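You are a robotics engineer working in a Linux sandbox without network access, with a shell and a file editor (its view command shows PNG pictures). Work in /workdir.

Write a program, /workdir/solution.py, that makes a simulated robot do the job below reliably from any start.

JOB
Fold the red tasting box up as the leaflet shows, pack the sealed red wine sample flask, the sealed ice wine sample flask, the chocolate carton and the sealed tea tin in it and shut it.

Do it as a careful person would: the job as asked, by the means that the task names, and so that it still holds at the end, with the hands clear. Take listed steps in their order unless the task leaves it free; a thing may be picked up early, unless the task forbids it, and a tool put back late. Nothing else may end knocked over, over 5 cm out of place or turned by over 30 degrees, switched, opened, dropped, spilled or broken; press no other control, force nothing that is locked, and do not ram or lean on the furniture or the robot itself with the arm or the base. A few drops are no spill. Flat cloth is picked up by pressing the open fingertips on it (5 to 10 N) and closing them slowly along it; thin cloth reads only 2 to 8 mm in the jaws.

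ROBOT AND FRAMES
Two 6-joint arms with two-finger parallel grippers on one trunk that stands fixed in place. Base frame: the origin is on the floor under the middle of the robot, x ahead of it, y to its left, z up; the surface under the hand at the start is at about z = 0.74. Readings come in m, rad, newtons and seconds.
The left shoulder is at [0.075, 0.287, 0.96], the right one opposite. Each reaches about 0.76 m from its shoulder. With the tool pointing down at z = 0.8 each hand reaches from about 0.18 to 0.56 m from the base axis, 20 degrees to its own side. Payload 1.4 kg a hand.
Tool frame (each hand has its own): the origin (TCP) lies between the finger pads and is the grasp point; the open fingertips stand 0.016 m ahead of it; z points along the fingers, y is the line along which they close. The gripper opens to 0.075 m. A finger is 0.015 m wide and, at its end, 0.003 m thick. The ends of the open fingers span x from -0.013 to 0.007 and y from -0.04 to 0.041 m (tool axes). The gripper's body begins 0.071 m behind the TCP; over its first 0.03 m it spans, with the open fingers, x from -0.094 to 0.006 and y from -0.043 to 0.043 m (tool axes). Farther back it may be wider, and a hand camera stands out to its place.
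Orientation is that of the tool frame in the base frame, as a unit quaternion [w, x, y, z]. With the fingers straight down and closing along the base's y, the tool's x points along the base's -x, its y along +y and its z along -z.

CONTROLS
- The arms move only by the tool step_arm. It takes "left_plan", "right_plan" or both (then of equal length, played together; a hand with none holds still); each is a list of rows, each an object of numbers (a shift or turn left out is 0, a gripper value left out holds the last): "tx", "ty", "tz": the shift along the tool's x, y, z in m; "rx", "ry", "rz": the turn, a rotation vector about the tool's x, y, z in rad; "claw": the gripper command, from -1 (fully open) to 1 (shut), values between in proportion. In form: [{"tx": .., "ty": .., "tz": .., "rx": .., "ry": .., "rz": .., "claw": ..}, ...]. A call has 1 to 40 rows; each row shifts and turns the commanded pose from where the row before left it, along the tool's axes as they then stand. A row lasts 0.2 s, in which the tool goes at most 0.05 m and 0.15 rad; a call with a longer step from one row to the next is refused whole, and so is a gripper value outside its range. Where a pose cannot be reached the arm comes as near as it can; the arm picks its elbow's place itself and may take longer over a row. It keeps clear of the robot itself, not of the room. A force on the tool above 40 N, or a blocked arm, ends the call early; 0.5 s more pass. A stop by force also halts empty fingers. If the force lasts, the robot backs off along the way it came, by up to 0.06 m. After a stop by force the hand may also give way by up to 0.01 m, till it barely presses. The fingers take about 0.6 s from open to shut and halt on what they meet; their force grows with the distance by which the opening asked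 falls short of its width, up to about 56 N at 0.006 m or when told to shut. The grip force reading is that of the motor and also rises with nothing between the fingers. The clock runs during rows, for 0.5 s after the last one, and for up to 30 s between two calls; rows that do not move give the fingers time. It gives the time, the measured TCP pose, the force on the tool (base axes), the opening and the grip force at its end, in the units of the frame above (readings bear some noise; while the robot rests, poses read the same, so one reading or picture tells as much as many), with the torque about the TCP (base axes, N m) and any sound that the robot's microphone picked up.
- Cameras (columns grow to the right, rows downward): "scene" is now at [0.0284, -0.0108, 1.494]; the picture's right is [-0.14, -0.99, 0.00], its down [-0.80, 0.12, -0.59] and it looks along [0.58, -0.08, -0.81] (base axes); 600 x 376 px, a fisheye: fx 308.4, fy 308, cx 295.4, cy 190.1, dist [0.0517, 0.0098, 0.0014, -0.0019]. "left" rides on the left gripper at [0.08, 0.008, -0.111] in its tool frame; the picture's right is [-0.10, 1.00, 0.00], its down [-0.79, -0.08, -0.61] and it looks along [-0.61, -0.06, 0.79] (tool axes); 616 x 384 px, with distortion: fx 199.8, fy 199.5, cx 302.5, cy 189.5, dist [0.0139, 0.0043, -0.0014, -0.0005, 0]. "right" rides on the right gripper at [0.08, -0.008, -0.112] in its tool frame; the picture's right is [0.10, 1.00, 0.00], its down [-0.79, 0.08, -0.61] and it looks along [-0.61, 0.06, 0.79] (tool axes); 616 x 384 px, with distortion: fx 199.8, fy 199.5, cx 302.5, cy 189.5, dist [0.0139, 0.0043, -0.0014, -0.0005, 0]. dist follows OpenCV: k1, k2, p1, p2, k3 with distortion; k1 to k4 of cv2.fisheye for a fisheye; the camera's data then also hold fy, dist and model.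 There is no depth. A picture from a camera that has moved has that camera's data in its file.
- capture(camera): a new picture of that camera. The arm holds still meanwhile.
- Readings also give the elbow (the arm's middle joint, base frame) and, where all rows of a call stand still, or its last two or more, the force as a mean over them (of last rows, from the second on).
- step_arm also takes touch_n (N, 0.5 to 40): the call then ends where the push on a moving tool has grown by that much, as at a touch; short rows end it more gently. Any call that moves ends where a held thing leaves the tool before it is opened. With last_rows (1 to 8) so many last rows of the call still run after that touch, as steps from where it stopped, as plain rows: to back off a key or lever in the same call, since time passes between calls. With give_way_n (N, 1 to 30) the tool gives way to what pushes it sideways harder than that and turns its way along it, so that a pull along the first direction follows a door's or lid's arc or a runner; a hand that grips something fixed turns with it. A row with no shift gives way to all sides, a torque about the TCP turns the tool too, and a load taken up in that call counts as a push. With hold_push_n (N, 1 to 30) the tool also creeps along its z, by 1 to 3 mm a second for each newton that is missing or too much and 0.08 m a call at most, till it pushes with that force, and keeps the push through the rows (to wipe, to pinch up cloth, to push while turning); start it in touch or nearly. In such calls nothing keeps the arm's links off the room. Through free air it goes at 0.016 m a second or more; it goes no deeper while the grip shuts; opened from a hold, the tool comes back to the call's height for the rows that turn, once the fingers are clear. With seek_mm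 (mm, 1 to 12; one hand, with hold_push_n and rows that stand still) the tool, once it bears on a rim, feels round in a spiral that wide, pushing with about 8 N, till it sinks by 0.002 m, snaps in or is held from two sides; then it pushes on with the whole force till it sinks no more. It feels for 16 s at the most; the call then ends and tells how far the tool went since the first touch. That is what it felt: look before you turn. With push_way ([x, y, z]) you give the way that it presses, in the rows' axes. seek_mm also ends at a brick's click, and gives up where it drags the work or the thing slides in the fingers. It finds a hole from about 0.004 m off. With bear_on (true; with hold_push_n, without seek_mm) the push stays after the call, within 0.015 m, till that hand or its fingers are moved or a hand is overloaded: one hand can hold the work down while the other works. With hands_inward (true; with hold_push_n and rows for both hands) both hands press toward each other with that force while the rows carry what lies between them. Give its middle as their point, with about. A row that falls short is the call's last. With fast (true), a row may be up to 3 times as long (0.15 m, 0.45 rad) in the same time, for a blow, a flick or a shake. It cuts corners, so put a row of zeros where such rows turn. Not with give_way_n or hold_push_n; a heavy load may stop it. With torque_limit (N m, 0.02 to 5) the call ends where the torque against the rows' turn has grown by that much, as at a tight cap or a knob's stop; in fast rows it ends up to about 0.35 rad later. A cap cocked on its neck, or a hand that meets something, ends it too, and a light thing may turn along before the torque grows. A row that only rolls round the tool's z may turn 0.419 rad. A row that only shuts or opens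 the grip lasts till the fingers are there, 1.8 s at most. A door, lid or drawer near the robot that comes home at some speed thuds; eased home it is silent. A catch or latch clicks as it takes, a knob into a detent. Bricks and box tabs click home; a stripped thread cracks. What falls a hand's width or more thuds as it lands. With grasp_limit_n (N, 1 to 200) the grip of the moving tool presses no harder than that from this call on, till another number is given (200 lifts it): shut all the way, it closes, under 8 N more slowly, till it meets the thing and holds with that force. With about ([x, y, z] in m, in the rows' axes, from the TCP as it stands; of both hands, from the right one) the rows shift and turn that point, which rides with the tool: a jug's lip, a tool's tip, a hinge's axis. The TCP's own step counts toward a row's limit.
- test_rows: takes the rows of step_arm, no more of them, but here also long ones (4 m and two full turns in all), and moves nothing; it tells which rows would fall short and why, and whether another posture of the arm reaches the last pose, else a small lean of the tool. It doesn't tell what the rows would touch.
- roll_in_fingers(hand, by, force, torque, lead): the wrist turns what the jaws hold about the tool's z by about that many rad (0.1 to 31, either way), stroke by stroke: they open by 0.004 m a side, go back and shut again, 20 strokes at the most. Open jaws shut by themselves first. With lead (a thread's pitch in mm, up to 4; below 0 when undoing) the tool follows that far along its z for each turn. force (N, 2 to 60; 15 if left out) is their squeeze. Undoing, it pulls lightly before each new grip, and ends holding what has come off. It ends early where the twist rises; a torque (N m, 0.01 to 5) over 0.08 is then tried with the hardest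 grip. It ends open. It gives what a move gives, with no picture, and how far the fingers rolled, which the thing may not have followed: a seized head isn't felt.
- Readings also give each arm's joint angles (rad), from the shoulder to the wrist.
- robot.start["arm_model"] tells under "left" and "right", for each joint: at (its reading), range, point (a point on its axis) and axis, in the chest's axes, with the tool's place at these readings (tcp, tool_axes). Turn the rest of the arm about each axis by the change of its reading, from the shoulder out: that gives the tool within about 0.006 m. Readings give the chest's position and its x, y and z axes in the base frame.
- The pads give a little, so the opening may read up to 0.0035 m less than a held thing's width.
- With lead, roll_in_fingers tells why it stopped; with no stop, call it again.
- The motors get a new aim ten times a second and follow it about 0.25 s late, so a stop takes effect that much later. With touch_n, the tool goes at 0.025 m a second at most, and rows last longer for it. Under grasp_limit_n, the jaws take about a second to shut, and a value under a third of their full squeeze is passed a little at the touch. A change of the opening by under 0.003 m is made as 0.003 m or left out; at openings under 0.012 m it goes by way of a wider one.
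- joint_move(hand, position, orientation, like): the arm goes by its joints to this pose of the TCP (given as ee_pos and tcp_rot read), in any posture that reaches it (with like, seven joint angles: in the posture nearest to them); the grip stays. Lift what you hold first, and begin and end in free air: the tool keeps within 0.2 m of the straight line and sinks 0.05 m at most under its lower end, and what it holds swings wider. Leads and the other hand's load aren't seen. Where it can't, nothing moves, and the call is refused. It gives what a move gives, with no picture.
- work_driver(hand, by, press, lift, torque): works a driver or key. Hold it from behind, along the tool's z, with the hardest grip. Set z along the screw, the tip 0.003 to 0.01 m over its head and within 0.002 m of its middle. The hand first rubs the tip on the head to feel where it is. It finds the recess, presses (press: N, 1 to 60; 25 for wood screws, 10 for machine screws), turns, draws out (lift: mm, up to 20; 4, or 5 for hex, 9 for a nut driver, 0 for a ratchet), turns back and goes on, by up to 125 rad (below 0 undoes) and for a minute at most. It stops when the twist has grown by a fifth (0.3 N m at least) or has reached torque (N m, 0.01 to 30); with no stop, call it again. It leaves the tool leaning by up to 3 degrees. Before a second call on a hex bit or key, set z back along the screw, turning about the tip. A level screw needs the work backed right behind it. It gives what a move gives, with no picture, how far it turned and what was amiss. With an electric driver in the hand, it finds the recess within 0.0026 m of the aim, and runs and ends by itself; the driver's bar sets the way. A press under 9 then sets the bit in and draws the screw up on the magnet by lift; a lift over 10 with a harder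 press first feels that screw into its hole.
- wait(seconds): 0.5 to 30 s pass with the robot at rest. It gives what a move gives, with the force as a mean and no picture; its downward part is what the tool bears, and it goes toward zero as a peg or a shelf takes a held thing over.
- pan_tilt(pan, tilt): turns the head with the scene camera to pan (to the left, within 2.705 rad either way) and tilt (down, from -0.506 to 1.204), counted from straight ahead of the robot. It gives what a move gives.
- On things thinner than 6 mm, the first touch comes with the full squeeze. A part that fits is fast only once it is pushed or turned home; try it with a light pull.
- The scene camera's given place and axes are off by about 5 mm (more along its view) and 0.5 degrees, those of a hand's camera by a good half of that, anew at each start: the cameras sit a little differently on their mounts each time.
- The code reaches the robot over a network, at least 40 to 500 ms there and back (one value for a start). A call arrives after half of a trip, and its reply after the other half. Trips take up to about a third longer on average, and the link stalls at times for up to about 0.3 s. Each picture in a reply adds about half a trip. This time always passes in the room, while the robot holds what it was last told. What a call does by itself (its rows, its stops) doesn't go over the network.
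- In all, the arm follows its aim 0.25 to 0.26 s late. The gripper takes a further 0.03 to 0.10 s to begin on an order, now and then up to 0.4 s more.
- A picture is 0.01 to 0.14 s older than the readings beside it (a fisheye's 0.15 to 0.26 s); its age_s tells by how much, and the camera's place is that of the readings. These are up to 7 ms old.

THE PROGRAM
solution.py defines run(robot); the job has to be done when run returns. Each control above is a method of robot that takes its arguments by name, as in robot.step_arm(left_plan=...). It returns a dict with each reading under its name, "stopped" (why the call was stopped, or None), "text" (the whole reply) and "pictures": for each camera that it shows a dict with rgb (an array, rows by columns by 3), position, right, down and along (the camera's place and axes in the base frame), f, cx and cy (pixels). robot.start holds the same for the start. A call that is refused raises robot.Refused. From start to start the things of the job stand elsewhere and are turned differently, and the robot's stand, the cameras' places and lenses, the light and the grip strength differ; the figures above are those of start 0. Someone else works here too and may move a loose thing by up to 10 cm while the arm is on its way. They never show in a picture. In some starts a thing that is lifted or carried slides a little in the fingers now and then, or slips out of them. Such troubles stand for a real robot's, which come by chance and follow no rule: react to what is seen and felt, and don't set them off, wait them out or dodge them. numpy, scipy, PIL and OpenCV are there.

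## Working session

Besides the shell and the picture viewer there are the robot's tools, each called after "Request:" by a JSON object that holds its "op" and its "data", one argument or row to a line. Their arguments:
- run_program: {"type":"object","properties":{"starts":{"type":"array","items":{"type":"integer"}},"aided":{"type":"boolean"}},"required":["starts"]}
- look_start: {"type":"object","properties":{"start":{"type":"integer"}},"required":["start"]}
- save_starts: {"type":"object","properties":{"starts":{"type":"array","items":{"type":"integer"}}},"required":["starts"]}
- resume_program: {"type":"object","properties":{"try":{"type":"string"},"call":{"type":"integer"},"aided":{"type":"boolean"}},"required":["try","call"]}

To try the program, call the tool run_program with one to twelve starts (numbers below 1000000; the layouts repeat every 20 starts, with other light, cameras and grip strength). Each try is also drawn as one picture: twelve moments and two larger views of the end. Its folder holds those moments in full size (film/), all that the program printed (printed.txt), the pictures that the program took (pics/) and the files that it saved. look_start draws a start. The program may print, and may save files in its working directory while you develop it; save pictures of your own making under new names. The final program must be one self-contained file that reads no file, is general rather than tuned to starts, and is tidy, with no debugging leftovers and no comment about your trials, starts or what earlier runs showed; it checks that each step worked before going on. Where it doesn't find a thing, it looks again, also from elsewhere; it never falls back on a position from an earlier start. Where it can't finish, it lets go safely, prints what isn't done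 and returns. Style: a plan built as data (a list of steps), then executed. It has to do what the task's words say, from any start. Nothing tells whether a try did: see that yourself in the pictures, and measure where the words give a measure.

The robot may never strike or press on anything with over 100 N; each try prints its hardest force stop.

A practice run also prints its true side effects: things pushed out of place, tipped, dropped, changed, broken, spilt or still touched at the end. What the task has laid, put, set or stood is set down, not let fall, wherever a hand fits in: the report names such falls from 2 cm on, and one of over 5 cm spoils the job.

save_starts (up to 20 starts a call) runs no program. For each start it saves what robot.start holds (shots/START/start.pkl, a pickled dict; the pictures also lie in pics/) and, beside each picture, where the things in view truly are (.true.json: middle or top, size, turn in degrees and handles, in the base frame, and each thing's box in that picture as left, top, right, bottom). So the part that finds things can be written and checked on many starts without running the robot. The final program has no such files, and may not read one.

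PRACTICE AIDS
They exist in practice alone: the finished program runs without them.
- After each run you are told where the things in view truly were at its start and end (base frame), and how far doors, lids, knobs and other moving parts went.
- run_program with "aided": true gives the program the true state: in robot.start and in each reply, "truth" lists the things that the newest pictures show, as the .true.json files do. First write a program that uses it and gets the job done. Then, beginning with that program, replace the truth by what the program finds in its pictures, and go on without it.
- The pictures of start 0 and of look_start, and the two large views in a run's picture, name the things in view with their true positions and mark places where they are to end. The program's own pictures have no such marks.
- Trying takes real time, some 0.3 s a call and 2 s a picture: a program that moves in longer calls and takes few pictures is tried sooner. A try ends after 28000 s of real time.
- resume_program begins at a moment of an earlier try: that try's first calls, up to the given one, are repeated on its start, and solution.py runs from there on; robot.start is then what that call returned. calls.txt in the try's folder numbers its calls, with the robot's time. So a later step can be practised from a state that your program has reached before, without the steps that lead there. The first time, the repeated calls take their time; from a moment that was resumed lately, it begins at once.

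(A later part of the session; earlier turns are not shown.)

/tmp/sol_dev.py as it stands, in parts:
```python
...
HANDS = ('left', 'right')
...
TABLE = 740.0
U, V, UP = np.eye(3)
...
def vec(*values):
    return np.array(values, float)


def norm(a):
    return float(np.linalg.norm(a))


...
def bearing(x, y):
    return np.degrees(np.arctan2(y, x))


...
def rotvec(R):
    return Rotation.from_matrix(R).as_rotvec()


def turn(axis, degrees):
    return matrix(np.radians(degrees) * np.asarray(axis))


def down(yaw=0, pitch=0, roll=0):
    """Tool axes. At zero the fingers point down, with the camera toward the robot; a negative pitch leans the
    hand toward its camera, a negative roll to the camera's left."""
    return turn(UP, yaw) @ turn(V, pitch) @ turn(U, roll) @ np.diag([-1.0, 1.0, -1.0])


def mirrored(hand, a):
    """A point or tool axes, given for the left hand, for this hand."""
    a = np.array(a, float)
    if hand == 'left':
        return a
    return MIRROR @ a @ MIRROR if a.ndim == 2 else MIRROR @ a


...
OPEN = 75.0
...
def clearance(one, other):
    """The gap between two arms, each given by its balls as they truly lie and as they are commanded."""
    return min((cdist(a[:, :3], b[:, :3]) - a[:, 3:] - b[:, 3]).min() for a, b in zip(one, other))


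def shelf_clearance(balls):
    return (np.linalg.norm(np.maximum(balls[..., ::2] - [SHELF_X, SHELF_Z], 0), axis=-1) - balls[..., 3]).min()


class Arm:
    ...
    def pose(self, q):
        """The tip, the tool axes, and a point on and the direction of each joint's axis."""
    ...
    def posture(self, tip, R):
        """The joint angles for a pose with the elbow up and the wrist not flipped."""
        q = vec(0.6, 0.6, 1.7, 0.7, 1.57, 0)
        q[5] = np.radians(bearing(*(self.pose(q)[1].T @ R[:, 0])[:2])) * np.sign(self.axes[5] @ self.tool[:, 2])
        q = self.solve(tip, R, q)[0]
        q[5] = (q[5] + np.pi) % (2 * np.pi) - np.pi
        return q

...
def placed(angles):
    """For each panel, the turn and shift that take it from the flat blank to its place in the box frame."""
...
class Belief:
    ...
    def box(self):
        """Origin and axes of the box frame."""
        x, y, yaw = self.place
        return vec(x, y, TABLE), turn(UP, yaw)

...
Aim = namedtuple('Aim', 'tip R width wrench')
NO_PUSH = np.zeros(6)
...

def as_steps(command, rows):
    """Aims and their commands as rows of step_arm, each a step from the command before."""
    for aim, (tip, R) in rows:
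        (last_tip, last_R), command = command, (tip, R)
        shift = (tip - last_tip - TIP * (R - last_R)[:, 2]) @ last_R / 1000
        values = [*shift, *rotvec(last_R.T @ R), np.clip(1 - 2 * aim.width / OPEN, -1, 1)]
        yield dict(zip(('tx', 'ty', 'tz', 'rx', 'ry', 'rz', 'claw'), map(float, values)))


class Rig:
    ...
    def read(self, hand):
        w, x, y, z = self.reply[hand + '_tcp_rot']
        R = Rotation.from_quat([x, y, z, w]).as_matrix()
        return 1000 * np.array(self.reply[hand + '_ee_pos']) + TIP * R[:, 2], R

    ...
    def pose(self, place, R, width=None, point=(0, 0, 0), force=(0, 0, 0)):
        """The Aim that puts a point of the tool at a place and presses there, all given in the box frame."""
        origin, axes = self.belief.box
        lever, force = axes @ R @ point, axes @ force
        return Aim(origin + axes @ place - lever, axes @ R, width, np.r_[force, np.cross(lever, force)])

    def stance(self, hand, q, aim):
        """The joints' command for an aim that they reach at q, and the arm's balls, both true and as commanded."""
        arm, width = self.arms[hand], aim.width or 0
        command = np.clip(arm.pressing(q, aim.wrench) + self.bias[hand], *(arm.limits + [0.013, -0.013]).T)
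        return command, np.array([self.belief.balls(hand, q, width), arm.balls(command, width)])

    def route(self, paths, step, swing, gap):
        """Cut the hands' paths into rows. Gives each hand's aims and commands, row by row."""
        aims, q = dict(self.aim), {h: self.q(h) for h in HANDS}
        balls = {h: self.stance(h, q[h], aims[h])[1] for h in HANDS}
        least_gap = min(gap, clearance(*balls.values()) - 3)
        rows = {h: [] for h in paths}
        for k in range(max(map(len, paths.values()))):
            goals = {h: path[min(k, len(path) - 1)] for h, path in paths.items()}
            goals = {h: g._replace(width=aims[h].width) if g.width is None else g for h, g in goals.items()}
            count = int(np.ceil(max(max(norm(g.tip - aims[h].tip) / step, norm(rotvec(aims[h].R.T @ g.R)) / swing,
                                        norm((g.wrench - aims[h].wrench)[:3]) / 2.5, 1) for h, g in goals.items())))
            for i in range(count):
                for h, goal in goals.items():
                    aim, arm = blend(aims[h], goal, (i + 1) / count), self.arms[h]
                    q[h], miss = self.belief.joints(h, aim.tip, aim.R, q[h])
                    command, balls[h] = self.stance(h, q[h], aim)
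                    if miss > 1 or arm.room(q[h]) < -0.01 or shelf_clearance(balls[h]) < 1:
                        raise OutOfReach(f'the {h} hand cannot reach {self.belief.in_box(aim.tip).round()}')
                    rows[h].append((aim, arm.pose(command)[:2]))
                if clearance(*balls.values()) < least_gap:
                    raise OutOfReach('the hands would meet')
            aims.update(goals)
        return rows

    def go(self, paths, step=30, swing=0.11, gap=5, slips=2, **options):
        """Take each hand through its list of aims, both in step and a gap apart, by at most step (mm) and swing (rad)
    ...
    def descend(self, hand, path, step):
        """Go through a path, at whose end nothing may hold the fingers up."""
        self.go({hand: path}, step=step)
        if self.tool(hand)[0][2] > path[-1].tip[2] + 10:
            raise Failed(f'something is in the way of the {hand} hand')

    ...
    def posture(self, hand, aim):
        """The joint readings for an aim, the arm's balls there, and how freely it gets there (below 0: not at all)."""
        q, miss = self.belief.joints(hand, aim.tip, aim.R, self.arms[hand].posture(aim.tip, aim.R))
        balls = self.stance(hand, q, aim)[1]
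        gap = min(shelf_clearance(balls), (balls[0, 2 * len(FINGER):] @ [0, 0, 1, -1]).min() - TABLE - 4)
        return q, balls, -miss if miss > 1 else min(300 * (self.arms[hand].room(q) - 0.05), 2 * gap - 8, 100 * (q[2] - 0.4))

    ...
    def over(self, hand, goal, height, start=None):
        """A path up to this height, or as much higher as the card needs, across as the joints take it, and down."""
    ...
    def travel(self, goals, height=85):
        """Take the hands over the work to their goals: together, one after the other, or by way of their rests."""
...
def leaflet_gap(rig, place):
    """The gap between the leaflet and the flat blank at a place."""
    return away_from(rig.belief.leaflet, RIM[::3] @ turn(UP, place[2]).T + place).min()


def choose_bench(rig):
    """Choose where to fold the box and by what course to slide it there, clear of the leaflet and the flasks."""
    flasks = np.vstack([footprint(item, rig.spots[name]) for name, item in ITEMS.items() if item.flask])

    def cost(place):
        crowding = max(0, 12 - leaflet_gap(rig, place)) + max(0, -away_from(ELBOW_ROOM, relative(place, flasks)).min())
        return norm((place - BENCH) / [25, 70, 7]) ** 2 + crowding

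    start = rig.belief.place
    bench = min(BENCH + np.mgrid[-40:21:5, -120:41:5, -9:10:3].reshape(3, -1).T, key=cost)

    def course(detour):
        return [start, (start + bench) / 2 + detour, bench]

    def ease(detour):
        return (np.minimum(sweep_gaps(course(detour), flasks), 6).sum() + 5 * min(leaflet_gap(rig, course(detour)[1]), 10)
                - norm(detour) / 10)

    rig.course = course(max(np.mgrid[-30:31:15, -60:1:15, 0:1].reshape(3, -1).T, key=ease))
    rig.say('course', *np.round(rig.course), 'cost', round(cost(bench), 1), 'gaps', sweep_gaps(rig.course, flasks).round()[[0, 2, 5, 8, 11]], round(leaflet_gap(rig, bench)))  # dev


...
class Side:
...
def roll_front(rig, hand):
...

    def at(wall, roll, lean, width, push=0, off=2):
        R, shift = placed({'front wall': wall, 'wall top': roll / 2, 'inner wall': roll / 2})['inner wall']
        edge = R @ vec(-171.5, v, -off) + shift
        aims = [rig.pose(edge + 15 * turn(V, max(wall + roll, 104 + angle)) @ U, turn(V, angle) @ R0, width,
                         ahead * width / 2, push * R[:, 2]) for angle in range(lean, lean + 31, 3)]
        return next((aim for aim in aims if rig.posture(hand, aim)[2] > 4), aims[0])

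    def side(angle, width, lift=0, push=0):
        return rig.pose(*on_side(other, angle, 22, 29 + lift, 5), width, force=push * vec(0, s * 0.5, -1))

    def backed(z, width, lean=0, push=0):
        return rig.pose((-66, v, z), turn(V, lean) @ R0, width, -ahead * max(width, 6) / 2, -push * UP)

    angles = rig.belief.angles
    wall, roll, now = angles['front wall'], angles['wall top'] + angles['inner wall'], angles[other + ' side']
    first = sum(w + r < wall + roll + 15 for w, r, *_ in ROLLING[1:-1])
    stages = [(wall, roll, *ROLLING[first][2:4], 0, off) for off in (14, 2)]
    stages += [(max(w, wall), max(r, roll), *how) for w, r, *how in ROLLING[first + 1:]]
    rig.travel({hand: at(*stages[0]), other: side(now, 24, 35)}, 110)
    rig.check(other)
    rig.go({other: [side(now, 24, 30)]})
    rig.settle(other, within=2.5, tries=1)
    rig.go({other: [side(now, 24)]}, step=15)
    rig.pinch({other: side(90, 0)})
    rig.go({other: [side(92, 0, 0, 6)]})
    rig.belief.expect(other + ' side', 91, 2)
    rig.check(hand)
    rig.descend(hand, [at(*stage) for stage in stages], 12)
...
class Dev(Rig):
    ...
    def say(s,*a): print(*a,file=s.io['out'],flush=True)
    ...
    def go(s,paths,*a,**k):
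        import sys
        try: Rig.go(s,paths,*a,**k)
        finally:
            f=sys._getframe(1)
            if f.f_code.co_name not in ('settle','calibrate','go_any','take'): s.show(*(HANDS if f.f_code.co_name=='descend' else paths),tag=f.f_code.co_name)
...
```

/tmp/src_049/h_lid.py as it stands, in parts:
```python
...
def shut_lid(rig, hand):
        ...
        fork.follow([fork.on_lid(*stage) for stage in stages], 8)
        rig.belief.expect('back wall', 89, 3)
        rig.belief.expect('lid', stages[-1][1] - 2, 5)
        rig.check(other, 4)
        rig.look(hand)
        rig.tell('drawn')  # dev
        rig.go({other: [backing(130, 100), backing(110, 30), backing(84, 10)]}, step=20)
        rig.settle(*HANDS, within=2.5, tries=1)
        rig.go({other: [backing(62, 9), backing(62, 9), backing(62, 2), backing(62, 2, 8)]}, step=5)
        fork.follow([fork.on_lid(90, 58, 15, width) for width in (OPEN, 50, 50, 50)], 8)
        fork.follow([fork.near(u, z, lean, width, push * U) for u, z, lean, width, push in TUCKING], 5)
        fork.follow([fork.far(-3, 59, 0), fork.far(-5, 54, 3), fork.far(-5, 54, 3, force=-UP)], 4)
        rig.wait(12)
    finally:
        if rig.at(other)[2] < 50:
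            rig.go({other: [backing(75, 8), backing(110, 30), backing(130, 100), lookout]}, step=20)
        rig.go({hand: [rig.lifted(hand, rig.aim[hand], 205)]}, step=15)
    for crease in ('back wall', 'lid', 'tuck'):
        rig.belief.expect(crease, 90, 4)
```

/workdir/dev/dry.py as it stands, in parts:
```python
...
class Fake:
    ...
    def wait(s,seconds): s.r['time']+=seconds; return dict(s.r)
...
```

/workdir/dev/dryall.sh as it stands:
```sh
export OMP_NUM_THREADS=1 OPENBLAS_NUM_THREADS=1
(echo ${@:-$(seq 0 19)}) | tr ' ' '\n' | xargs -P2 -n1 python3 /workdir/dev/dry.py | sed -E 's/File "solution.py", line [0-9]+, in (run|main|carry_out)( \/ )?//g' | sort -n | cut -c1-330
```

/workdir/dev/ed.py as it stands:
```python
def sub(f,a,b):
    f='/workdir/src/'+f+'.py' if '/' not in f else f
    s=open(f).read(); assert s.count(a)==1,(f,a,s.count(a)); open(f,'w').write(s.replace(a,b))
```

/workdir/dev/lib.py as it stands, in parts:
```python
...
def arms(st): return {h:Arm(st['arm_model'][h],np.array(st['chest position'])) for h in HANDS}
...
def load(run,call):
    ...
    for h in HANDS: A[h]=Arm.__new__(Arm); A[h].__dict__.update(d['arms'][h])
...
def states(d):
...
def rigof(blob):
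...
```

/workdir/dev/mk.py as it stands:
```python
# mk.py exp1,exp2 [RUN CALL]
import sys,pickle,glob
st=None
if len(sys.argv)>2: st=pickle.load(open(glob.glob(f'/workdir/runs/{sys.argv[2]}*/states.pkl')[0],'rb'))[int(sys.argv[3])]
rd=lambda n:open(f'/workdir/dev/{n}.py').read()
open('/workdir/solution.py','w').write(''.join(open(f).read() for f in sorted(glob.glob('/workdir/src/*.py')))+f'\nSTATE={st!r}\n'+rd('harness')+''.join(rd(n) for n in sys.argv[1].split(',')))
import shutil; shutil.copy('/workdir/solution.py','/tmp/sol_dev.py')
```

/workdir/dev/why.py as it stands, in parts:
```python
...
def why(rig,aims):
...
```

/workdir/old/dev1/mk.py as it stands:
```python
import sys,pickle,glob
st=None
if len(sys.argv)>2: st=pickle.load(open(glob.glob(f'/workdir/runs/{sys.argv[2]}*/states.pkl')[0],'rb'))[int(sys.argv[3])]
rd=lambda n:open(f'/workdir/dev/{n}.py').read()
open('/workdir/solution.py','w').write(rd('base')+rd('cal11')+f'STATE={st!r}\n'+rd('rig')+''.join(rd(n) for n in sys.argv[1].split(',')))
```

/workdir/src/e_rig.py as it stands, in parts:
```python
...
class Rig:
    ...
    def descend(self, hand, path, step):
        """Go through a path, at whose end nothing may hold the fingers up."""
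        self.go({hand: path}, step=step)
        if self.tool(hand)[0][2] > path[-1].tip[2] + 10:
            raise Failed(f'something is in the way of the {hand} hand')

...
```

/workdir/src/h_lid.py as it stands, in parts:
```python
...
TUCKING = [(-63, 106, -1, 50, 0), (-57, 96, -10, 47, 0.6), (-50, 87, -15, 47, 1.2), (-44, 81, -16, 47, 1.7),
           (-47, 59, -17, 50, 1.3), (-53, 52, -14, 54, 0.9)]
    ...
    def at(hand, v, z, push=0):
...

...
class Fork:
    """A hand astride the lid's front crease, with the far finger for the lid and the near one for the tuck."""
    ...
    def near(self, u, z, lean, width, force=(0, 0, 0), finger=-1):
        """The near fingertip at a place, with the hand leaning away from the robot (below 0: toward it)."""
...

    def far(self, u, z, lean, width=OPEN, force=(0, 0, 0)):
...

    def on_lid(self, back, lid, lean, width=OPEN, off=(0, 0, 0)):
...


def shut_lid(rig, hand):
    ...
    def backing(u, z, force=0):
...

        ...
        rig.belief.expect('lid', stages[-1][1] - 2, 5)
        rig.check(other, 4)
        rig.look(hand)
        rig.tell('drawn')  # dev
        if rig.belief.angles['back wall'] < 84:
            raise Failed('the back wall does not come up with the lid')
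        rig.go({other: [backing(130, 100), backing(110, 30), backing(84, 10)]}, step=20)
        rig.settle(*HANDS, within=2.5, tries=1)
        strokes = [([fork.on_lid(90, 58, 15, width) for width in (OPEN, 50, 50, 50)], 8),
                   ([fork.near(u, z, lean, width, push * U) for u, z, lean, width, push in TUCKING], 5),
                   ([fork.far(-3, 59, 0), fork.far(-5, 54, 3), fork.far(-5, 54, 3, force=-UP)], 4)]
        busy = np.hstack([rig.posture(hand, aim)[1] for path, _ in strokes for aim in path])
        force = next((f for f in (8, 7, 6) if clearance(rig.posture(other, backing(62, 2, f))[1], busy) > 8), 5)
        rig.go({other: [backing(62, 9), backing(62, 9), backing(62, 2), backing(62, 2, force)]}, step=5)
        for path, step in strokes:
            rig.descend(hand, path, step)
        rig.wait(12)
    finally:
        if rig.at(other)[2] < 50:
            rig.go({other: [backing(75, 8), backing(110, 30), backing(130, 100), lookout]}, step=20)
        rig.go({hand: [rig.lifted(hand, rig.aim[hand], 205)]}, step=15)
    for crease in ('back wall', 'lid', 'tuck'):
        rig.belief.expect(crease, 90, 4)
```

```bash
cd /workdir; cat > dev/t.py <<'EOF'
__name__='x'
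exec(open('/workdir/dev/why.py').read())
for n in (20,40):
  S=pickle.load(open(f'/tmp/dry/{n}/states.pkl','rb')); c=int([l for l in open(f'/tmp/dry/{n}/out.txt') if 'roll the inner' in l][0].split()[1][1:]); rig=rigof(S[c]); rig.load={}
  if n==20:
    for yaw in (-9,0,9): print(yaw,[(y,max(x for x in range(300,400) if leaflet_gap(rig,vec(x,y,yaw))>4)) for y in range(-140,121,20)])
  hand='left'; v=26
  for pitch in (-22,-4):
   R0=down(-90,pitch); ahead=np.sign(R0[0,1])*V
   for wall,roll,width,off in ((38,0,0,12),(38,0,0,0),(35,0,0,12)):
    R,shift=placed({'front wall':wall,'wall top':roll/2,'inner wall':roll/2})['inner wall']; edge=R@vec(-171.5,v,-2)+shift+np.maximum(-off*R[:,2],[-99,0,0]); o=[]
    for angle in range(-5,26,6):
        aim=rig.pose(edge+15*turn(V,max(wall+roll,104+angle))@U,turn(V,angle)@R0,width,ahead*width/2)
        q,b,f=rig.posture(hand,aim); o.append(f'{angle}: {shelf_clearance(b):.0f}')
    print(n,pitch,wall,off,*o,sep=' | ')
EOF
python3 dev/t.py
```

```text
-9 [(-140, 377), (-120, 372), (-100, 367), (-80, 361), (-60, 356), (-40, 351), (-20, 346), (0, 340), (20, 335), (40, 330), (60, 325), (80, 320), (100, 315), (120, 310)]
0 [(-140, 374), (-120, 369), (-100, 363), (-80, 358), (-60, 353), (-40, 348), (-20, 343), (0, 338), (20, 333), (40, 328), (60, 323), (80, 318), (100, 314), (120, 314)]
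9 [(-140, 378), (-120, 373), (-100, 368), (-80, 363), (-60, 358), (-40, 353), (-20, 348), (0, 343), (20, 338), (40, 333), (60, 329), (80, 326), (100, 322), (120, 319)]
20 | -22 | 38 | 12 | -5: -13 | 1: -8 | 7: -2 | 13: 3 | 19: 8 | 25: 11
20 | -22 | 38 | 0 | -5: -6 | 1: -2 | 7: 2 | 13: 6 | 19: 12 | 25: 18
20 | -22 | 35 | 12 | -5: -14 | 1: -11 | 7: -5 | 13: -1 | 19: 2 | 25: 8
20 | -4 | 38 | 12 | -5: -14 | 1: -9 | 7: -3 | 13: 3 | 19: 8 | 25: 11
20 | -4 | 38 | 0 | -5: -7 | 1: -1 | 7: 4 | 13: 10 | 19: 15 | 25: 18
20 | -4 | 35 | 12 | -5: -14 | 1: -12 | 7: -6 | 13: -0 | 19: 5 | 25: 8
40 | -22 | 38 | 12 | -5: -10 | 1: -4 | 7: 1 | 13: 5 | 19: 11 | 25: 14
40 | -22 | 38 | 0 | -5: -6 | 1: -1 | 7: 3 | 13: 9 | 19: 16 | 25: 21
40 | -22 | 35 | 12 | -5: -13 | 1: -7 | 7: -3 | 13: 0 | 19: 5 | 25: 11
40 | -4 | 38 | 12 | -5: -10 | 1: -4 | 7: 2 | 13: 7 | 19: 12 | 25: 14
40 | -4 | 38 | 0 | -5: -3 | 1: 3 | 7: 7 | 13: 13 | 19: 20 | 25: 22
40 | -4 | 35 | 12 | -5: -13 | 1: -7 | 7: -1 | 13: 5 | 19: 10 | 25: 12
```

```bash
cd /workdir; for n in $(seq 40 59); do echo "$((n-40)): $(grep -h '^course' /tmp/dry/$n/out.txt | sed -E 's/ +/ /g; s/\.//g; s/course \[[^]]*\] \[[^]]*\]//' | cut -c1-70) $(grep -h -m1 '^tip' /tmp/dry/$n/out.txt | cut -d')' -f2)"; done
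```

```text
0:  [345 -60 0] cost 22 gaps [15 32 57 64 78] 12  6 7
1:  [375 -90 -3] cost 18 gaps [18 19 20 20 29] 132  6 5
2:  [370 -25 0] cost 02 gaps [76 71 55 51 18] 97  6 10
3:  [375 -90 0] cost 17 gaps [ 6 11 17 21 28] 92  6 5
4:  [375 0 0] cost 00 gaps [ 2 25 21 27 33] 106  6 5
5:  [375 0 0] cost 00 gaps [ -8 21 65 96 138] 124  6 5
6:  [375 -5 0] cost 00 gaps [38 43 48 41 32] 92  6 5
7:  [375 0 0] cost 00 gaps [49 57 74 84 93] 92  6 5
8:  [375 0 0] cost 00 gaps [84 84 84 91 92] 92  6 5
9:  [375 -40 0] cost 03 gaps [-2 15 31 29 27] 44  6 5
10:  [ 375 -100 0] cost 20 gaps [21 29 41 40 32] 92  6 5
11:  [375 0 0] cost 00 gaps [33 44 60 71 87] 92  6 5
12:  [375 0 0] cost 00 gaps [45 41 34 34 34] 92  6 5
13:  [375 -50 0] cost 05 gaps [ 4 14 28 33 26] 96  6 5
14:  [375 0 0] cost 00 gaps [ -1 7 53 80 117] 138  6 5
15:  [375 0 0] cost 00 gaps [-22 -5 26 29 29] 125  6 5
16:  [375 -5 0] cost 00 gaps [30 29 27 26 25] 92  6 5
17:  [360 0 0] cost 04 gaps [ 39 53 74 86 107] 15  6 10
18:  [375 -45 0] cost 04 gaps [31 39 45 41 32] 86  6 5
19:  [375 -45 0] cost 04 gaps [17 31 25 32 28] 92  6 5
```

```bash
cd /workdir; cat > dev/t.py <<'EOF'
exec(open('/workdir/dev/ed.py').read())
sub('f_steps','[25, 70, 7]','[10, 70, 7]')
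sub('f_steps','np.mgrid[-40:21:5, -120:41:5, -9:10:3]','np.mgrid[-40:21:5, -140:41:5, -9:10:3]')
sub('g_fold','''    def at(wall, roll, lean, width, push=0, off=2):''','''    def at(wall, roll, lean, width, push=0, off=0):''')
sub('g_fold','''        edge = R @ vec(-171.5, v, -off) + shift
''','''        edge = R @ vec(-171.5, v, -2) + shift + off * vec(-R[0, 2], 0, max(-R[2, 2], 0))
''')
sub('g_fold','for off in (14, 2)]','for off in (12, 0)]')
sub('g_fold','''    rig.travel({hand: at(*stages[0]), other: side(now, 24, 35)}, 110)
''','''    rig.say('leans', [round(bearing(-a.R[2, 2], -a.R[0, 2])) for a in (at(*stage) for stage in stages)])  # dev
    rig.travel({hand: at(*stages[0]), other: side(now, 24, 35)}, 110)
''')
EOF
python3 dev/t.py; python3 dev/mk.py e9; sh dev/dryall.sh 20 40 60 80 100 120 37 57 22 27 32 47; for n in 20 40 60 80 100 120 37 57 22 27; do grep -h -E '^(course|leans)' /tmp/dry/$n/out.txt | sed -E 's/ +/ /g; s/course \[[^]]*\] \[[^]]*\]//' | tr '\n' ' '; echo; done
```

```text
20 #132 avel / File "solution.py", line 854, in go_any / File "/workdir/dev/dry.py", line 28, in go / File "solution.py", line 1944,  sim s 229
22 #306 MISHAP the hands would meet ; #328 MISHAP the hands would meet ; #350 MISHAP the hands would meet ; #372 MISHAP the hands wou sim s 701
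27 #332 MISHAP the hands would meet ; #354 MISHAP the hands would meet ; #376 MISHAP the hands would meet ; #398 MISHAP the hands wou sim s 762
32 #315 MISHAP the hands would meet ; #337 MISHAP the hands would meet ; #359 MISHAP the hands would meet ; #381 MISHAP the hands wou sim s 750
37  sim s 688
40  sim s 698
47 #332 MISHAP the hands would meet ; #354 MISHAP the hands would meet ; #376 MISHAP the hands would meet ; #398 MISHAP the hands wou sim s 761
57  sim s 641
60  sim s 698
80  sim s 698
100  sim s 699
120 #132 avel / File "solution.py", line 854, in go_any / File "/workdir/dev/dry.py", line 28, in go / File "solution.py", line 1944,  sim s 230
 [ 365. -135. 0.] cost 4.8 gaps [ 15. 49. 90. 119. 155.] 12 
 [ 365. -135. 0.] cost 4.8 gaps [ 15. 48. 87. 114. 149.] 12 leans [7, 4, -15, -20, -25, -25, -20, -10, 0] 
 [ 365. -135. 0.] cost 4.8 gaps [ 15. 48. 87. 114. 149.] 12 leans [7, 4, -15, -20, -25, -25, -20, -10, 0] 
 [ 365. -135. 0.] cost 4.8 gaps [ 15. 49. 89. 117. 152.] 12 leans [7, 4, -15, -20, -25, -25, -20, -10, 0] 
 [ 365. -135. 0.] cost 4.8 gaps [ 15. 48. 87. 116. 151.] 12 leans [7, 4, -15, -20, -25, -25, -20, -10, 0] 
 [ 365. -135. 0.] cost 4.8 gaps [ 15. 49. 90. 119. 155.] 12 
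 [365. -40. 3.] cost 1.5 gaps [ 39. 61. 92. 116. 147.] 12 leans [9, 6, -16, -21, -26, -26, -21, -11, -1] 
 [365. -40. 3.] cost 1.5 gaps [ 39. 61. 92. 115. 146.] 12 leans [9, 3, -16, -21, -26, -26, -21, -11, -1] 
 [375. -30. 0.] cost 0.2 gaps [76. 71. 51. 49. 20.] 92 leans [4, -2, -15, -20, -25, -25, -20, -10, 0] 
 [375. 0. 0.] cost 0.0 gaps [49. 57. 74. 84. 93.] 92 leans [4, -2, -15, -20, -25, -25, -20, -10, 0] 
```

```bash
cd /workdir; for n in 20 120; do grep -m1 -B4 -E 'MISHAP|File' /tmp/dry/$n/out.txt | cut -c1-130; tail -1 /tmp/dry/$n/out.txt | rev | cut -c1-90 | rev; done; grep -m1 -B7 MISHAP /tmp/dry/22/out.txt | cut -c1-100;  cat > dev/t.py <<'EOF'
__name__='x'
exec(open('/workdir/dev/why.py').read())
for n,c in ((22,304),(47,330)):
    S=pickle.load(open(f'/tmp/dry/{n}/states.pkl','rb')); rig=rigof(S[c]); fork=Fork(rig,'left')
    print(n,rig.aim['right'].wrench, rig.q('right'), rig.posture('right',rig.aim['right'])[0])
    for nme,a in (('on58',fork.on_lid(90,58,15)),('far2',fork.far(-5,54,3,force=-UP))):
        print('  ',nme,why(rig,{'left':a})[-50:], clearance(rig.posture('left',a)[1],rig.posture('right',rig.aim['right'])[1]))
EOF
python3 dev/t.py
```

```text
#129 go r -114,-108,26 e -10,1,-1 F 0,-1,0 w1 | 
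#130 go r -60,-69,29 e -10,1,-3 F 0,-1,0 w1 | 
#132 go r -91,-75,65 e -9,1,-2 F 0,-1,0 w20 | 
#132 go l 190,50,2 e 0,0,0 F 0,1,0 w1 r -82,-76,67 e 0,0,0 F 0,-1,0 w20 | 
#132 avel / File "solution.py", line 854, in go_any / File "/workdir/dev/dry.py", line 28, in go / File "solution.py", line 1944, 
#129 go r -107,-107,26 e -3,2,-1 F 0,-1,0 w1 | 
#130 go r -48,-69,29 e -4,3,-2 F 0,-1,0 w1 | 
#132 go r -82,-71,66 e -4,3,-2 F 0,-1,0 w20 | 
#132 go l 190,50,2 e 0,0,0 F 0,1,0 w1 r -78,-74,67 e 0,0,0 F 0,-1,0 w20 | 
#132 avel / File "solution.py", line 854, in go_any / File "/workdir/dev/dry.py", line 28, in go / File "solution.py", line 1944, 
#301 go r 75,13,14 e -9,2,4 F -1,0,-1 w1 | 
#302 go r 46,5,-14 e -16,-12,-16 F -1,0,-1 w1 | 
#303 go l -40,5,108 e -2,-5,-1 F 0,-1,0 w50 | 
#304 go l -23,3,62 e 4,-7,3 F 0,-1,0 w54 | 
#304 go l -27,10,59 e 0,0,0 F 0,-1,0 w54 | 
#305 go r -19,-197,129 e -9,3,-1 F -1,0,-1 w75 | 
#306 go l -29,4,206 e -2,-6,1 F 0,-1,0 w54 | 
#306 MISHAP the hands would meet
22 [ 0.  0. -5.  0.  0.  0.] [ 0.56  0.95  1.42  0.61  0.81 -0.96] [ 0.56  0.95  1.42  0.61  0.81 -0.96]
   on58  shelf 56,55 | 28 finger palm15 | 20 finger palm15 19.781809046909338
   far2 8 shelf 56,55 | 21 finger palm15 | 5 finger palm15 4.791137703373899
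47 [ 0.  0. -5.  0.  0.  0.] [ 0.55  0.96  1.4   0.6   0.84 -1.06] [ 0.55  0.96  1.39  0.6   0.84 -1.06]
   on58 80 shelf 59,55 | 29 finger palm15 | 7 finger link4 6.5750953286106935
   far2 0 shelf 59,55 | 21 finger palm15 | 1 finger palm15 1.3943926844106578bash: rev: command not found
bash: rev: command not found
bash: rev: command not found
bash: rev: command not found
```

```bash
cd /workdir; cat > dev/t.py <<'EOF'
exec(open('/workdir/dev/ed.py').read())
s=open('/workdir/src/h_lid.py').read()
a=s.index('        strokes = ['); b=s.index('        rig.wait(12)')
s=s[:a]+'''        rig.go({other: [backing(62, 9), backing(62, 9), backing(62, 2), backing(62, 2, 8)]}, step=5)
        rig.descend(hand, [fork.on_lid(90, 58, 15, width) for width in (OPEN, 50, 50, 50)], 8)
        rig.descend(hand, [fork.near(u, z, lean, width, push * U) for u, z, lean, width, push in TUCKING], 5)
        rig.descend(hand, [fork.far(-9, 59, 0), fork.far(-11, 54, 1), fork.far(-11, 54, 1, force=-UP)], 4)
'''+s[b:]
open('/workdir/src/h_lid.py','w').write(s)
sub('e_rig','        self.go({hand: path}, step=step)\n','        self.go({hand: path}, step=step, gap=0)\n')
EOF
python3 dev/t.py; for n in 20 120; do tail -1 /tmp/dry/$n/out.txt | tail -c 170; grep -E '^(hold|right front ear|right back ear)' /tmp/dry/$n/out.txt | tail -4; done
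```

```text
l / File "/workdir/dev/dry.py", line 16, in step_arm AssertionError: (array([-0.02, -0.03, -0.04]), [0.043551397375964515, -0.019934094273662724, -0.015012134278694217])
right back ear (0, 0) 132.0
hold [150.  85.   2.] [-0.88 -0.44 -0.17] [ 0.32 -0.29 -0.9 ] 49
right front ear (0, 0) 108.0
hold [190.  50.   2.] [-0.77 -0.5  -0.4 ] [ 0.54 -0.17 -0.83] 50
ll / File "/workdir/dev/dry.py", line 16, in step_arm AssertionError: (array([-0.02, -0.03, -0.04]), [0.04361727917737693, -0.019658691589978055, -0.014415406830257462])
right back ear (0, 8) 135.0
hold [150.  85.   2.] [-0.91  0.08 -0.41] [ 0.33 -0.48 -0.81] 49
right front ear (0, 16) 117.0
hold [190.  50.   2.] [-0.77 -0.5  -0.4 ] [ 0.54 -0.17 -0.83] 50
```

```bash
cd /workdir; cat > dev/t.py <<'EOF'
exec(open('/workdir/dev/ed.py').read())
sub('e_rig','''            count = int(np.ceil(max(max(norm(g.tip - aims[h].tip) / step, norm(rotvec(aims[h].R.T @ g.R)) / swing,
                                        norm((g.wrench - aims[h].wrench)[:3]) / 2.5, 1) for h, g in goals.items())))
''','''            count = max(row_count(aims[h], goal, step, swing) for h, goal in goals.items())
''')
sub('e_rig','''def as_steps(command, rows):''','''def row_count(a, b, step, swing):
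    """How many rows lead from one aim to the next. A change of the push shifts the command, too."""
    way, push = norm(b.tip - a.tip), norm((b.wrench - a.wrench)[:3])
    return int(np.ceil(max(way / step, norm(rotvec(a.R.T @ b.R)) / swing, push / 2.5, (way + 5 * push) / 44, 1)))


def as_steps(command, rows):''')
EOF
python3 dev/t.py; python3 dev/mk.py e9
sh dev/dryall.sh 20 120 140 160 180 22 27 32 47 77
```

```text
20 #132 avel / File "solution.py", line 859, in go_any / File "/workdir/dev/dry.py", line 28, in go / File "solution.py", line 1945,  sim s 229
22  sim s 601
27  sim s 663
32  sim s 651
47  sim s 662
77  sim s 659
120 #132 avel / File "solution.py", line 859, in go_any / File "/workdir/dev/dry.py", line 28, in go / File "solution.py", line 1945,  sim s 230
140  sim s 646
160  sim s 645
180  sim s 698
```

```bash
cd /workdir; cat > dev/t.py <<'EOF'
__name__='x'
exec(open('/workdir/dev/why.py').read())
S=pickle.load(open(f'/tmp/dry/20/states.pkl','rb')); rig=rigof(S[132]); rig.load={}
origin=np.clip(rig.belief.box[0],(330,-100,TABLE),(420,100,TABLE))
for h in HANDS:
    g=Aim(origin+mirrored(h,(-30,185,100)),mirrored(h,down(-10)),0,NO_PUSH)
    for a in [rig.aim[h]]+rig.over(h,g,100):
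        q,b,f=rig.posture(h,a); c=rig.arms[h].pose(rig.stance(h,q,a)[0])[0]; print(h[0],a.tip.round(),(c-a.tip).round(),a.R[:,2],'free',round(f,1),q)
EOF
python3 dev/t.py
```

```text
l [555. -85. 742.] [-30.  13. -47.] [ 0.54 -0.17 -0.83] free 53.8 [0.68 1.2  0.94 0.42 1.79 1.14]
l [555. -85. 840.] [ 1. -9.  3.] [ 0.54 -0.17 -0.83] free 39.0 [0.67 1.07 0.79 0.69 1.79 1.14]
l [490. -33. 833.] [ 1. -9.  0.] [ 0.37 -0.11 -0.92] free 67.5 [0.66 0.89 1.07 0.78 1.73 0.93]
l [416.  25. 833.] [ 2. -7. -2.] [ 0.19 -0.06 -0.98] free 95.9 [0.64 0.71 1.36 0.87 1.66 0.71]
l [335.  85. 840.] [ 2. -4. -3.] [ 0.  0. -1.] free 102.0 [0.62 0.53 1.64 0.96 1.59 0.49]
l [335.  85. 840.] [ 2. -4. -3.] [ 0.  0. -1.] free 102.0 [0.62 0.53 1.64 0.96 1.59 0.49]
r [ 283. -211.  807.] [-12.  -4.  -3.] [-0.    0.1  -0.99] free 102.0 [0.13 0.12 2.39 0.62 1.49 1.2 ]
r [ 283. -211.  840.] [-11.  -4.  -3.] [-0.    0.1  -0.99] free 101.6 [0.13 0.03 2.33 0.77 1.49 1.2 ]
r [ 295. -231.  841.] [-10.  -4.  -2.] [ 0.    0.07 -1.  ] free 102.0 [0.11 0.12 2.22 0.8  1.53 0.76]
r [ 311. -256.  841.] [-10.  -4.  -2.] [ 0.    0.03 -1.  ] free 102.0 [0.09 0.2  2.11 0.82 1.56 0.32]
r [ 335. -285.  840.] [-9. -4. -1.] [ 0.  0. -1.] free 102.0 [ 0.07  0.29  2.    0.85  1.6  -0.13]
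r [ 335. -285.  840.] [-9. -4. -1.] [ 0.  0. -1.] free 102.0 [ 0.07  0.29  2.    0.85  1.6  -0.13]
```

```bash
cd /workdir; sed -i 's/(way + 5 \* push) \/ 44/(way + 10 * push) \/ 44/' src/e_rig.py; python3 dev/mk.py e9; sh dev/dryall.sh 20 120
```

```text
20  sim s 699
120  sim s 700
```

Request:
{"op": "run_program", "data": {
  "starts": [60,69,71,74,77,65,66,67,68,75,76,78],
  "aided": true
}}

```text
start 60: the program ran to its end; ended at 1043 s after 446 calls; force stops 0; side effects: none; picture: runs/051_start60/film.png
truly, at the start (base frame, m): red tasting box middle [0.298, -0.033, 0.741], turned -76.0 degrees; sealed red wine sample flask middle [0.347, 0.212, 0.75], turned -92.0 degrees; red tasting box inside top [0.299, -0.033, 0.742], turned -76.0 degrees; sealed ice wine sample flask middle [0.459, 0.225, 0.75], turned -176.0 degrees; chocolate carton middle [0.3, -0.279, 0.75], turned -158.0 degrees; sealed tea tin middle [0.535, -0.22, 0.751], turned 14.0 degrees; red tasting box left side middle [0.267, 0.095, 0.741], turned to 0.0 degrees (shut 90.0, open 0.0); red tasting box right side middle [0.329, -0.162, 0.741], turned to 0.0 degrees (shut 90.0, open 0.0); red tasting box left front ear middle [0.178, 0.073, 0.741], turned to -0.0 degrees (shut 90.0, open 0.0); red tasting box right front ear middle [0.24, -0.183, 0.741], turned to -0.0 degrees (shut 90.0, open 0.0); red tasting box left back ear middle [0.354, 0.116, 0.741], turned to 0.0 degrees (shut 90.0, open 0.0); red tasting box right back ear middle [0.416, -0.14, 0.741], turned to 0.0 degrees (shut 90.0, open 0.0); red tasting box front wall middle [0.209, -0.054, 0.741], turned to -0.0 degrees (shut 90.0, open 0.0); red tasting box back wall middle [0.386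, -0.012, 0.741], turned to -0.0 degrees (shut 90.0, open 0.0); red tasting box wall top middle [0.182, -0.061, 0.741], turned to -0.0 degrees (shut 90.0, open 0.0); red tasting box inner wall middle [0.155, -0.068, 0.741], turned to -0.0 degrees (shut 90.0, open 0.0)
truly, at the end (base frame, m): red tasting box left lid wing middle [0.33, 0.102, 0.772], turned to 88.5 degrees (shut 90.0, open 0.0); red tasting box left side middle [0.329, 0.106, 0.767], turned to 89.3 degrees (shut 90.0, open 0.0); red tasting box right lid wing middle [0.332, -0.103, 0.772], turned to 89.9 degrees (shut 90.0, open 0.0); red tasting box right side middle [0.332, -0.107, 0.767], turned to 89.3 degrees (shut 90.0, open 0.0); red tasting box left front ear middle [0.267, 0.075, 0.767], turned to 89.6 degrees (shut 90.0, open 0.0); red tasting box right front ear middle [0.269, -0.079, 0.767], turned to 89.6 degrees (shut 90.0, open 0.0); red tasting box lid middle [0.334, -0.001, 0.792], turned to 91.1 degrees (shut 90.0, open 0.0); red tasting box wall top middle [0.268, -0.002, 0.793], turned to 85.6 degrees (shut 90.0, open 0.0); red tasting box lid flap middle [0.273, -0.002, 0.768], turned to 89.1 degrees (shut 90.0, open 0.0); red tasting box inner wall middle [0.271, -0.002, 0.768], turned to 93.6 degrees (shut 90.0, open 0.0); red tasting box front wall middle [0.266, -0.002, 0.767], turned to 89.5 degrees (shut 90.0, open 0.0); red tasting box back wall middle [0.395, 0.0, 0.767], turned to 90.2 degrees (shut 90.0, open 0.0)
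truly, parts that move: red tasting box left side turns from 90 (shut) to 0 (open) degrees: 0 at the start, 0 to 141.2 on the way, 89.3 at the end; red tasting box right side turns from 90 (shut) to 0 (open) degrees: 0 at the start, 0 to 138.6 on the way, 89.3 at the end; red tasting box left front ear turns from 90 (shut) to 0 (open) degrees: -0 at the start, -7.1 to 148.1 on the way, 89.6 at the end; red tasting box right front ear turns from 90 (shut) to 0 (open) degrees: -0 at the start, -2.4 to 145.6 on the way, 89.6 at the end; red tasting box left back ear turns from 90 (shut) to 0 (open) degrees: 0 at the start, -7.1 to 149.8 on the way, 89.7 at the end; red tasting box right back ear turns from 90 (shut) to 0 (open) degrees: 0 at the start, -2.4 to 138 on the way, 89.7 at the end; red tasting box front wall turns from 90 (shut) to 0 (open) degrees: -0 at the start, -0 to 90 on the way, 89.5 at the end; red tasting box back wall turns from 90 (shut) to 0 (open) degrees: -0 at the start, -2.3 to 90.5 on the way, 90.2 at the end

start 69: the program ran to its end; ended at 681 s after 359 calls; force stops 0; side effects: none; picture: runs/051_start69/film.png
truly, at the start (base frame, m): red tasting box middle [0.367, -0.014, 0.741], turned -103.0 degrees; sealed red wine sample flask middle [0.255, 0.173, 0.751], turned 97.0 degrees; red tasting box inside top [0.368, -0.015, 0.742], turned -103.0 degrees; sealed ice wine sample flask middle [0.482, 0.157, 0.75], turned -87.0 degrees; chocolate carton middle [0.426, -0.29, 0.75], turned -12.0 degrees; sealed tea tin middle [0.237, -0.344, 0.751], turned -166.0 degrees; red tasting box left front ear middle [0.307, 0.135, 0.741], turned to -0.0 degrees (shut 90.0, open 0.0); red tasting box left side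 middle [0.397, 0.114, 0.741], turned to -0.0 degrees (shut 90.0, open 0.0); red tasting box front wall middle [0.279, 0.006, 0.741], turned to 0.0 degrees (shut 90.0, open 0.0); red tasting box wall top middle [0.251, 0.012, 0.741], turned to 0.0 degrees (shut 90.0, open 0.0); red tasting box inner wall middle [0.224, 0.018, 0.741], turned to 0.0 degrees (shut 90.0, open 0.0); red tasting box right side middle [0.338, -0.143, 0.741], turned to -0.0 degrees (shut 90.0, open 0.0); red tasting box left back ear middle [0.484, 0.094, 0.741], turned to 0.0 degrees (shut 90.0, open 0.0); red tasting box right back ear middle [0.425, -0.163, 0.741], turned to 0.0 degrees (shut 90.0, open 0.0); red tasting box right front ear middle [0.249, -0.122, 0.741], turned to 0.0 degrees (shut 90.0, open 0.0); red tasting box back wall middle [0.456, -0.035, 0.741], turned to -0.0 degrees (shut 90.0, open 0.0)
truly, at the end (base frame, m): red tasting box middle [0.345, -0.005, 0.741], turned -90.0 degrees; sealed red wine sample flask middle [0.349, 0.066, 0.752], turned 88.0 degrees; red tasting box inside top [0.346, -0.005, 0.742], turned -90.0 degrees; sealed ice wine sample flask middle [0.369, 0.013, 0.753], turned -91.0 degrees; chocolate carton middle [0.328, -0.058, 0.752], turned 0.0 degrees; sealed tea tin middle [0.381, -0.051, 0.753], turned 134.0 degrees; red tasting box left side middle [0.345, 0.101, 0.767], turned to 91.4 degrees (shut 90.0, open 0.0); red tasting box right side middle [0.344, -0.111, 0.767], turned to 89.7 degrees (shut 90.0, open 0.0); red tasting box left back ear middle [0.408, 0.072, 0.766], turned to 88.2 degrees (shut 90.0, open 0.0); red tasting box right back ear middle [0.409, -0.084, 0.767], turned to 84.0 degrees (shut 90.0, open 0.0);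 red tasting box wall top middle [0.282, -0.004, 0.793], turned to 90.6 degrees (shut 90.0, open 0.0); red tasting box front wall middle [0.28, -0.004, 0.767], turned to 89.5 degrees (shut 90.0, open 0.0); red tasting box left lid wing middle [0.519, 0.116, 0.782], turned to 0.1 degrees (shut 90.0, open 0.0); red tasting box right lid wing middle [0.518, -0.128, 0.782], turned to 0.5 degrees (shut 90.0, open 0.0); red tasting box back wall middle [0.434, -0.005, 0.75], turned to 20.9 degrees (shut 90.0, open 0.0); red tasting box lid middle [0.515, -0.006, 0.781], turned to -0.8 degrees (shut 90.0, open 0.0)
truly, parts that move: red tasting box left front ear turns from 90 (shut) to 0 (open) degrees: -0 at the start, -5.3 to 149.1 on the way, 89.6 at the end; red tasting box left side turns from 90 (shut) to 0 (open) degrees: -0 at the start, -0 to 140.3 on the way, 91.4 at the end; red tasting box front wall turns from 90 (shut) to 0 (open) degrees: 0 at the start, 0 to 90.5 on the way, 89.5 at the end; red tasting box wall top turns from 90 (shut) to 0 (open) degrees: 0 at the start, 0 to 102.5 on the way, 90.6 at the end; red tasting box inner wall turns from 90 (shut) to 0 (open) degrees: 0 at the start, 0 to 105.9 on the way, 88.6 at the end; red tasting box right side turns from 90 (shut) to 0 (open) degrees: -0 at the start, -0 to 138.4 on the way, 89.7 at the end; red tasting box left back ear turns from 90 (shut) to 0 (open) degrees: 0 at the start, -5.3 to 147.1 on the way, 88.2 at the end; red tasting box right back ear turns from 90 (shut) to 0 (open) degrees: 0 at the start, -2.1 to 143.5 on the way, 84 at the end

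start 71: the program ran to its end; ended at 891 s after 412 calls; force stops 0; side effects: none; picture: runs/051_start71/film.png
truly, at the start (base frame, m): red tasting box middle [0.402, 0.047, 0.741], turned -89.0 degrees; sealed red wine sample flask middle [0.308, 0.283, 0.75], turned -85.0 degrees; red tasting box inside top [0.404, 0.047, 0.742], turned -89.0 degrees; sealed ice wine sample flask middle [0.555, 0.259, 0.75], turned -101.0 degrees; chocolate carton middle [0.324, -0.217, 0.75], turned 43.0 degrees; sealed tea tin middle [0.478, -0.19, 0.751], turned 95.0 degrees; red tasting box left front ear middle [0.31, 0.178, 0.741], turned to -0.0 degrees (shut 90.0, open 0.0); red tasting box left side middle [0.401, 0.179, 0.741], turned to 0.0 degrees (shut 90.0, open 0.0); red tasting box front wall middle [0.312, 0.047, 0.741], turned to -0.0 degrees (shut 90.0, open 0.0); red tasting box left back ear middle [0.491, 0.18, 0.741], turned to 0.0 degrees (shut 90.0, open 0.0); red tasting box wall top middle [0.283, 0.046, 0.741], turned to -0.0 degrees (shut 90.0, open 0.0); red tasting box inner wall middle [0.255, 0.046, 0.741], turned to -0.0 degrees (shut 90.0, open 0.0); red tasting box back wall middle [0.493, 0.048, 0.741], turned to -0.0 degrees (shut 90.0, open 0.0); red tasting box left lid wing middle [0.582, 0.171, 0.741], turned to 0.0 degrees (shut 90.0, open 0.0); red tasting box right front ear middle [0.312, -0.085, 0.741], turned to -0.0 degrees (shut 90.0, open 0.0); red tasting box lid middle [0.58, 0.049, 0.741], turned to -0.0 degrees (shut 90.0, open 0.0)
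truly, at the end (base frame, m): red tasting box left side middle [0.332, 0.116, 0.767], turned to 89.4 degrees (shut 90.0, open 0.0); red tasting box left lid wing middle [0.333, 0.112, 0.77], turned to 90.6 degrees (shut 90.0, open 0.0); red tasting box right side middle [0.33, -0.097, 0.767], turned to 89.4 degrees (shut 90.0, open 0.0); red tasting box right lid wing middle [0.331, -0.094, 0.77], turned to 88.5 degrees (shut 90.0, open 0.0); red tasting box left front ear middle [0.269, 0.087, 0.767], turned to 89.6 degrees (shut 90.0, open 0.0); red tasting box right front ear middle [0.268, -0.067, 0.767], turned to 89.6 degrees (shut 90.0, open 0.0); red tasting box wall top middle [0.269, 0.01, 0.793], turned to 91.9 degrees (shut 90.0, open 0.0); red tasting box lid middle [0.335, 0.009, 0.79], turned to 92.7 degrees (shut 90.0, open 0.0); red tasting box inner wall middle [0.271, 0.01, 0.767], turned to 87.3 degrees (shut 90.0, open 0.0); red tasting box lid flap middle [0.274, 0.01, 0.765], turned to 87.5 degrees (shut 90.0, open 0.0); red tasting box front wall middle [0.266, 0.01, 0.767], turned to 89.5 degrees (shut 90.0, open 0.0); red tasting box back wall middle [0.396, 0.009, 0.767], turned to 90.0 degrees (shut 90.0, open 0.0)
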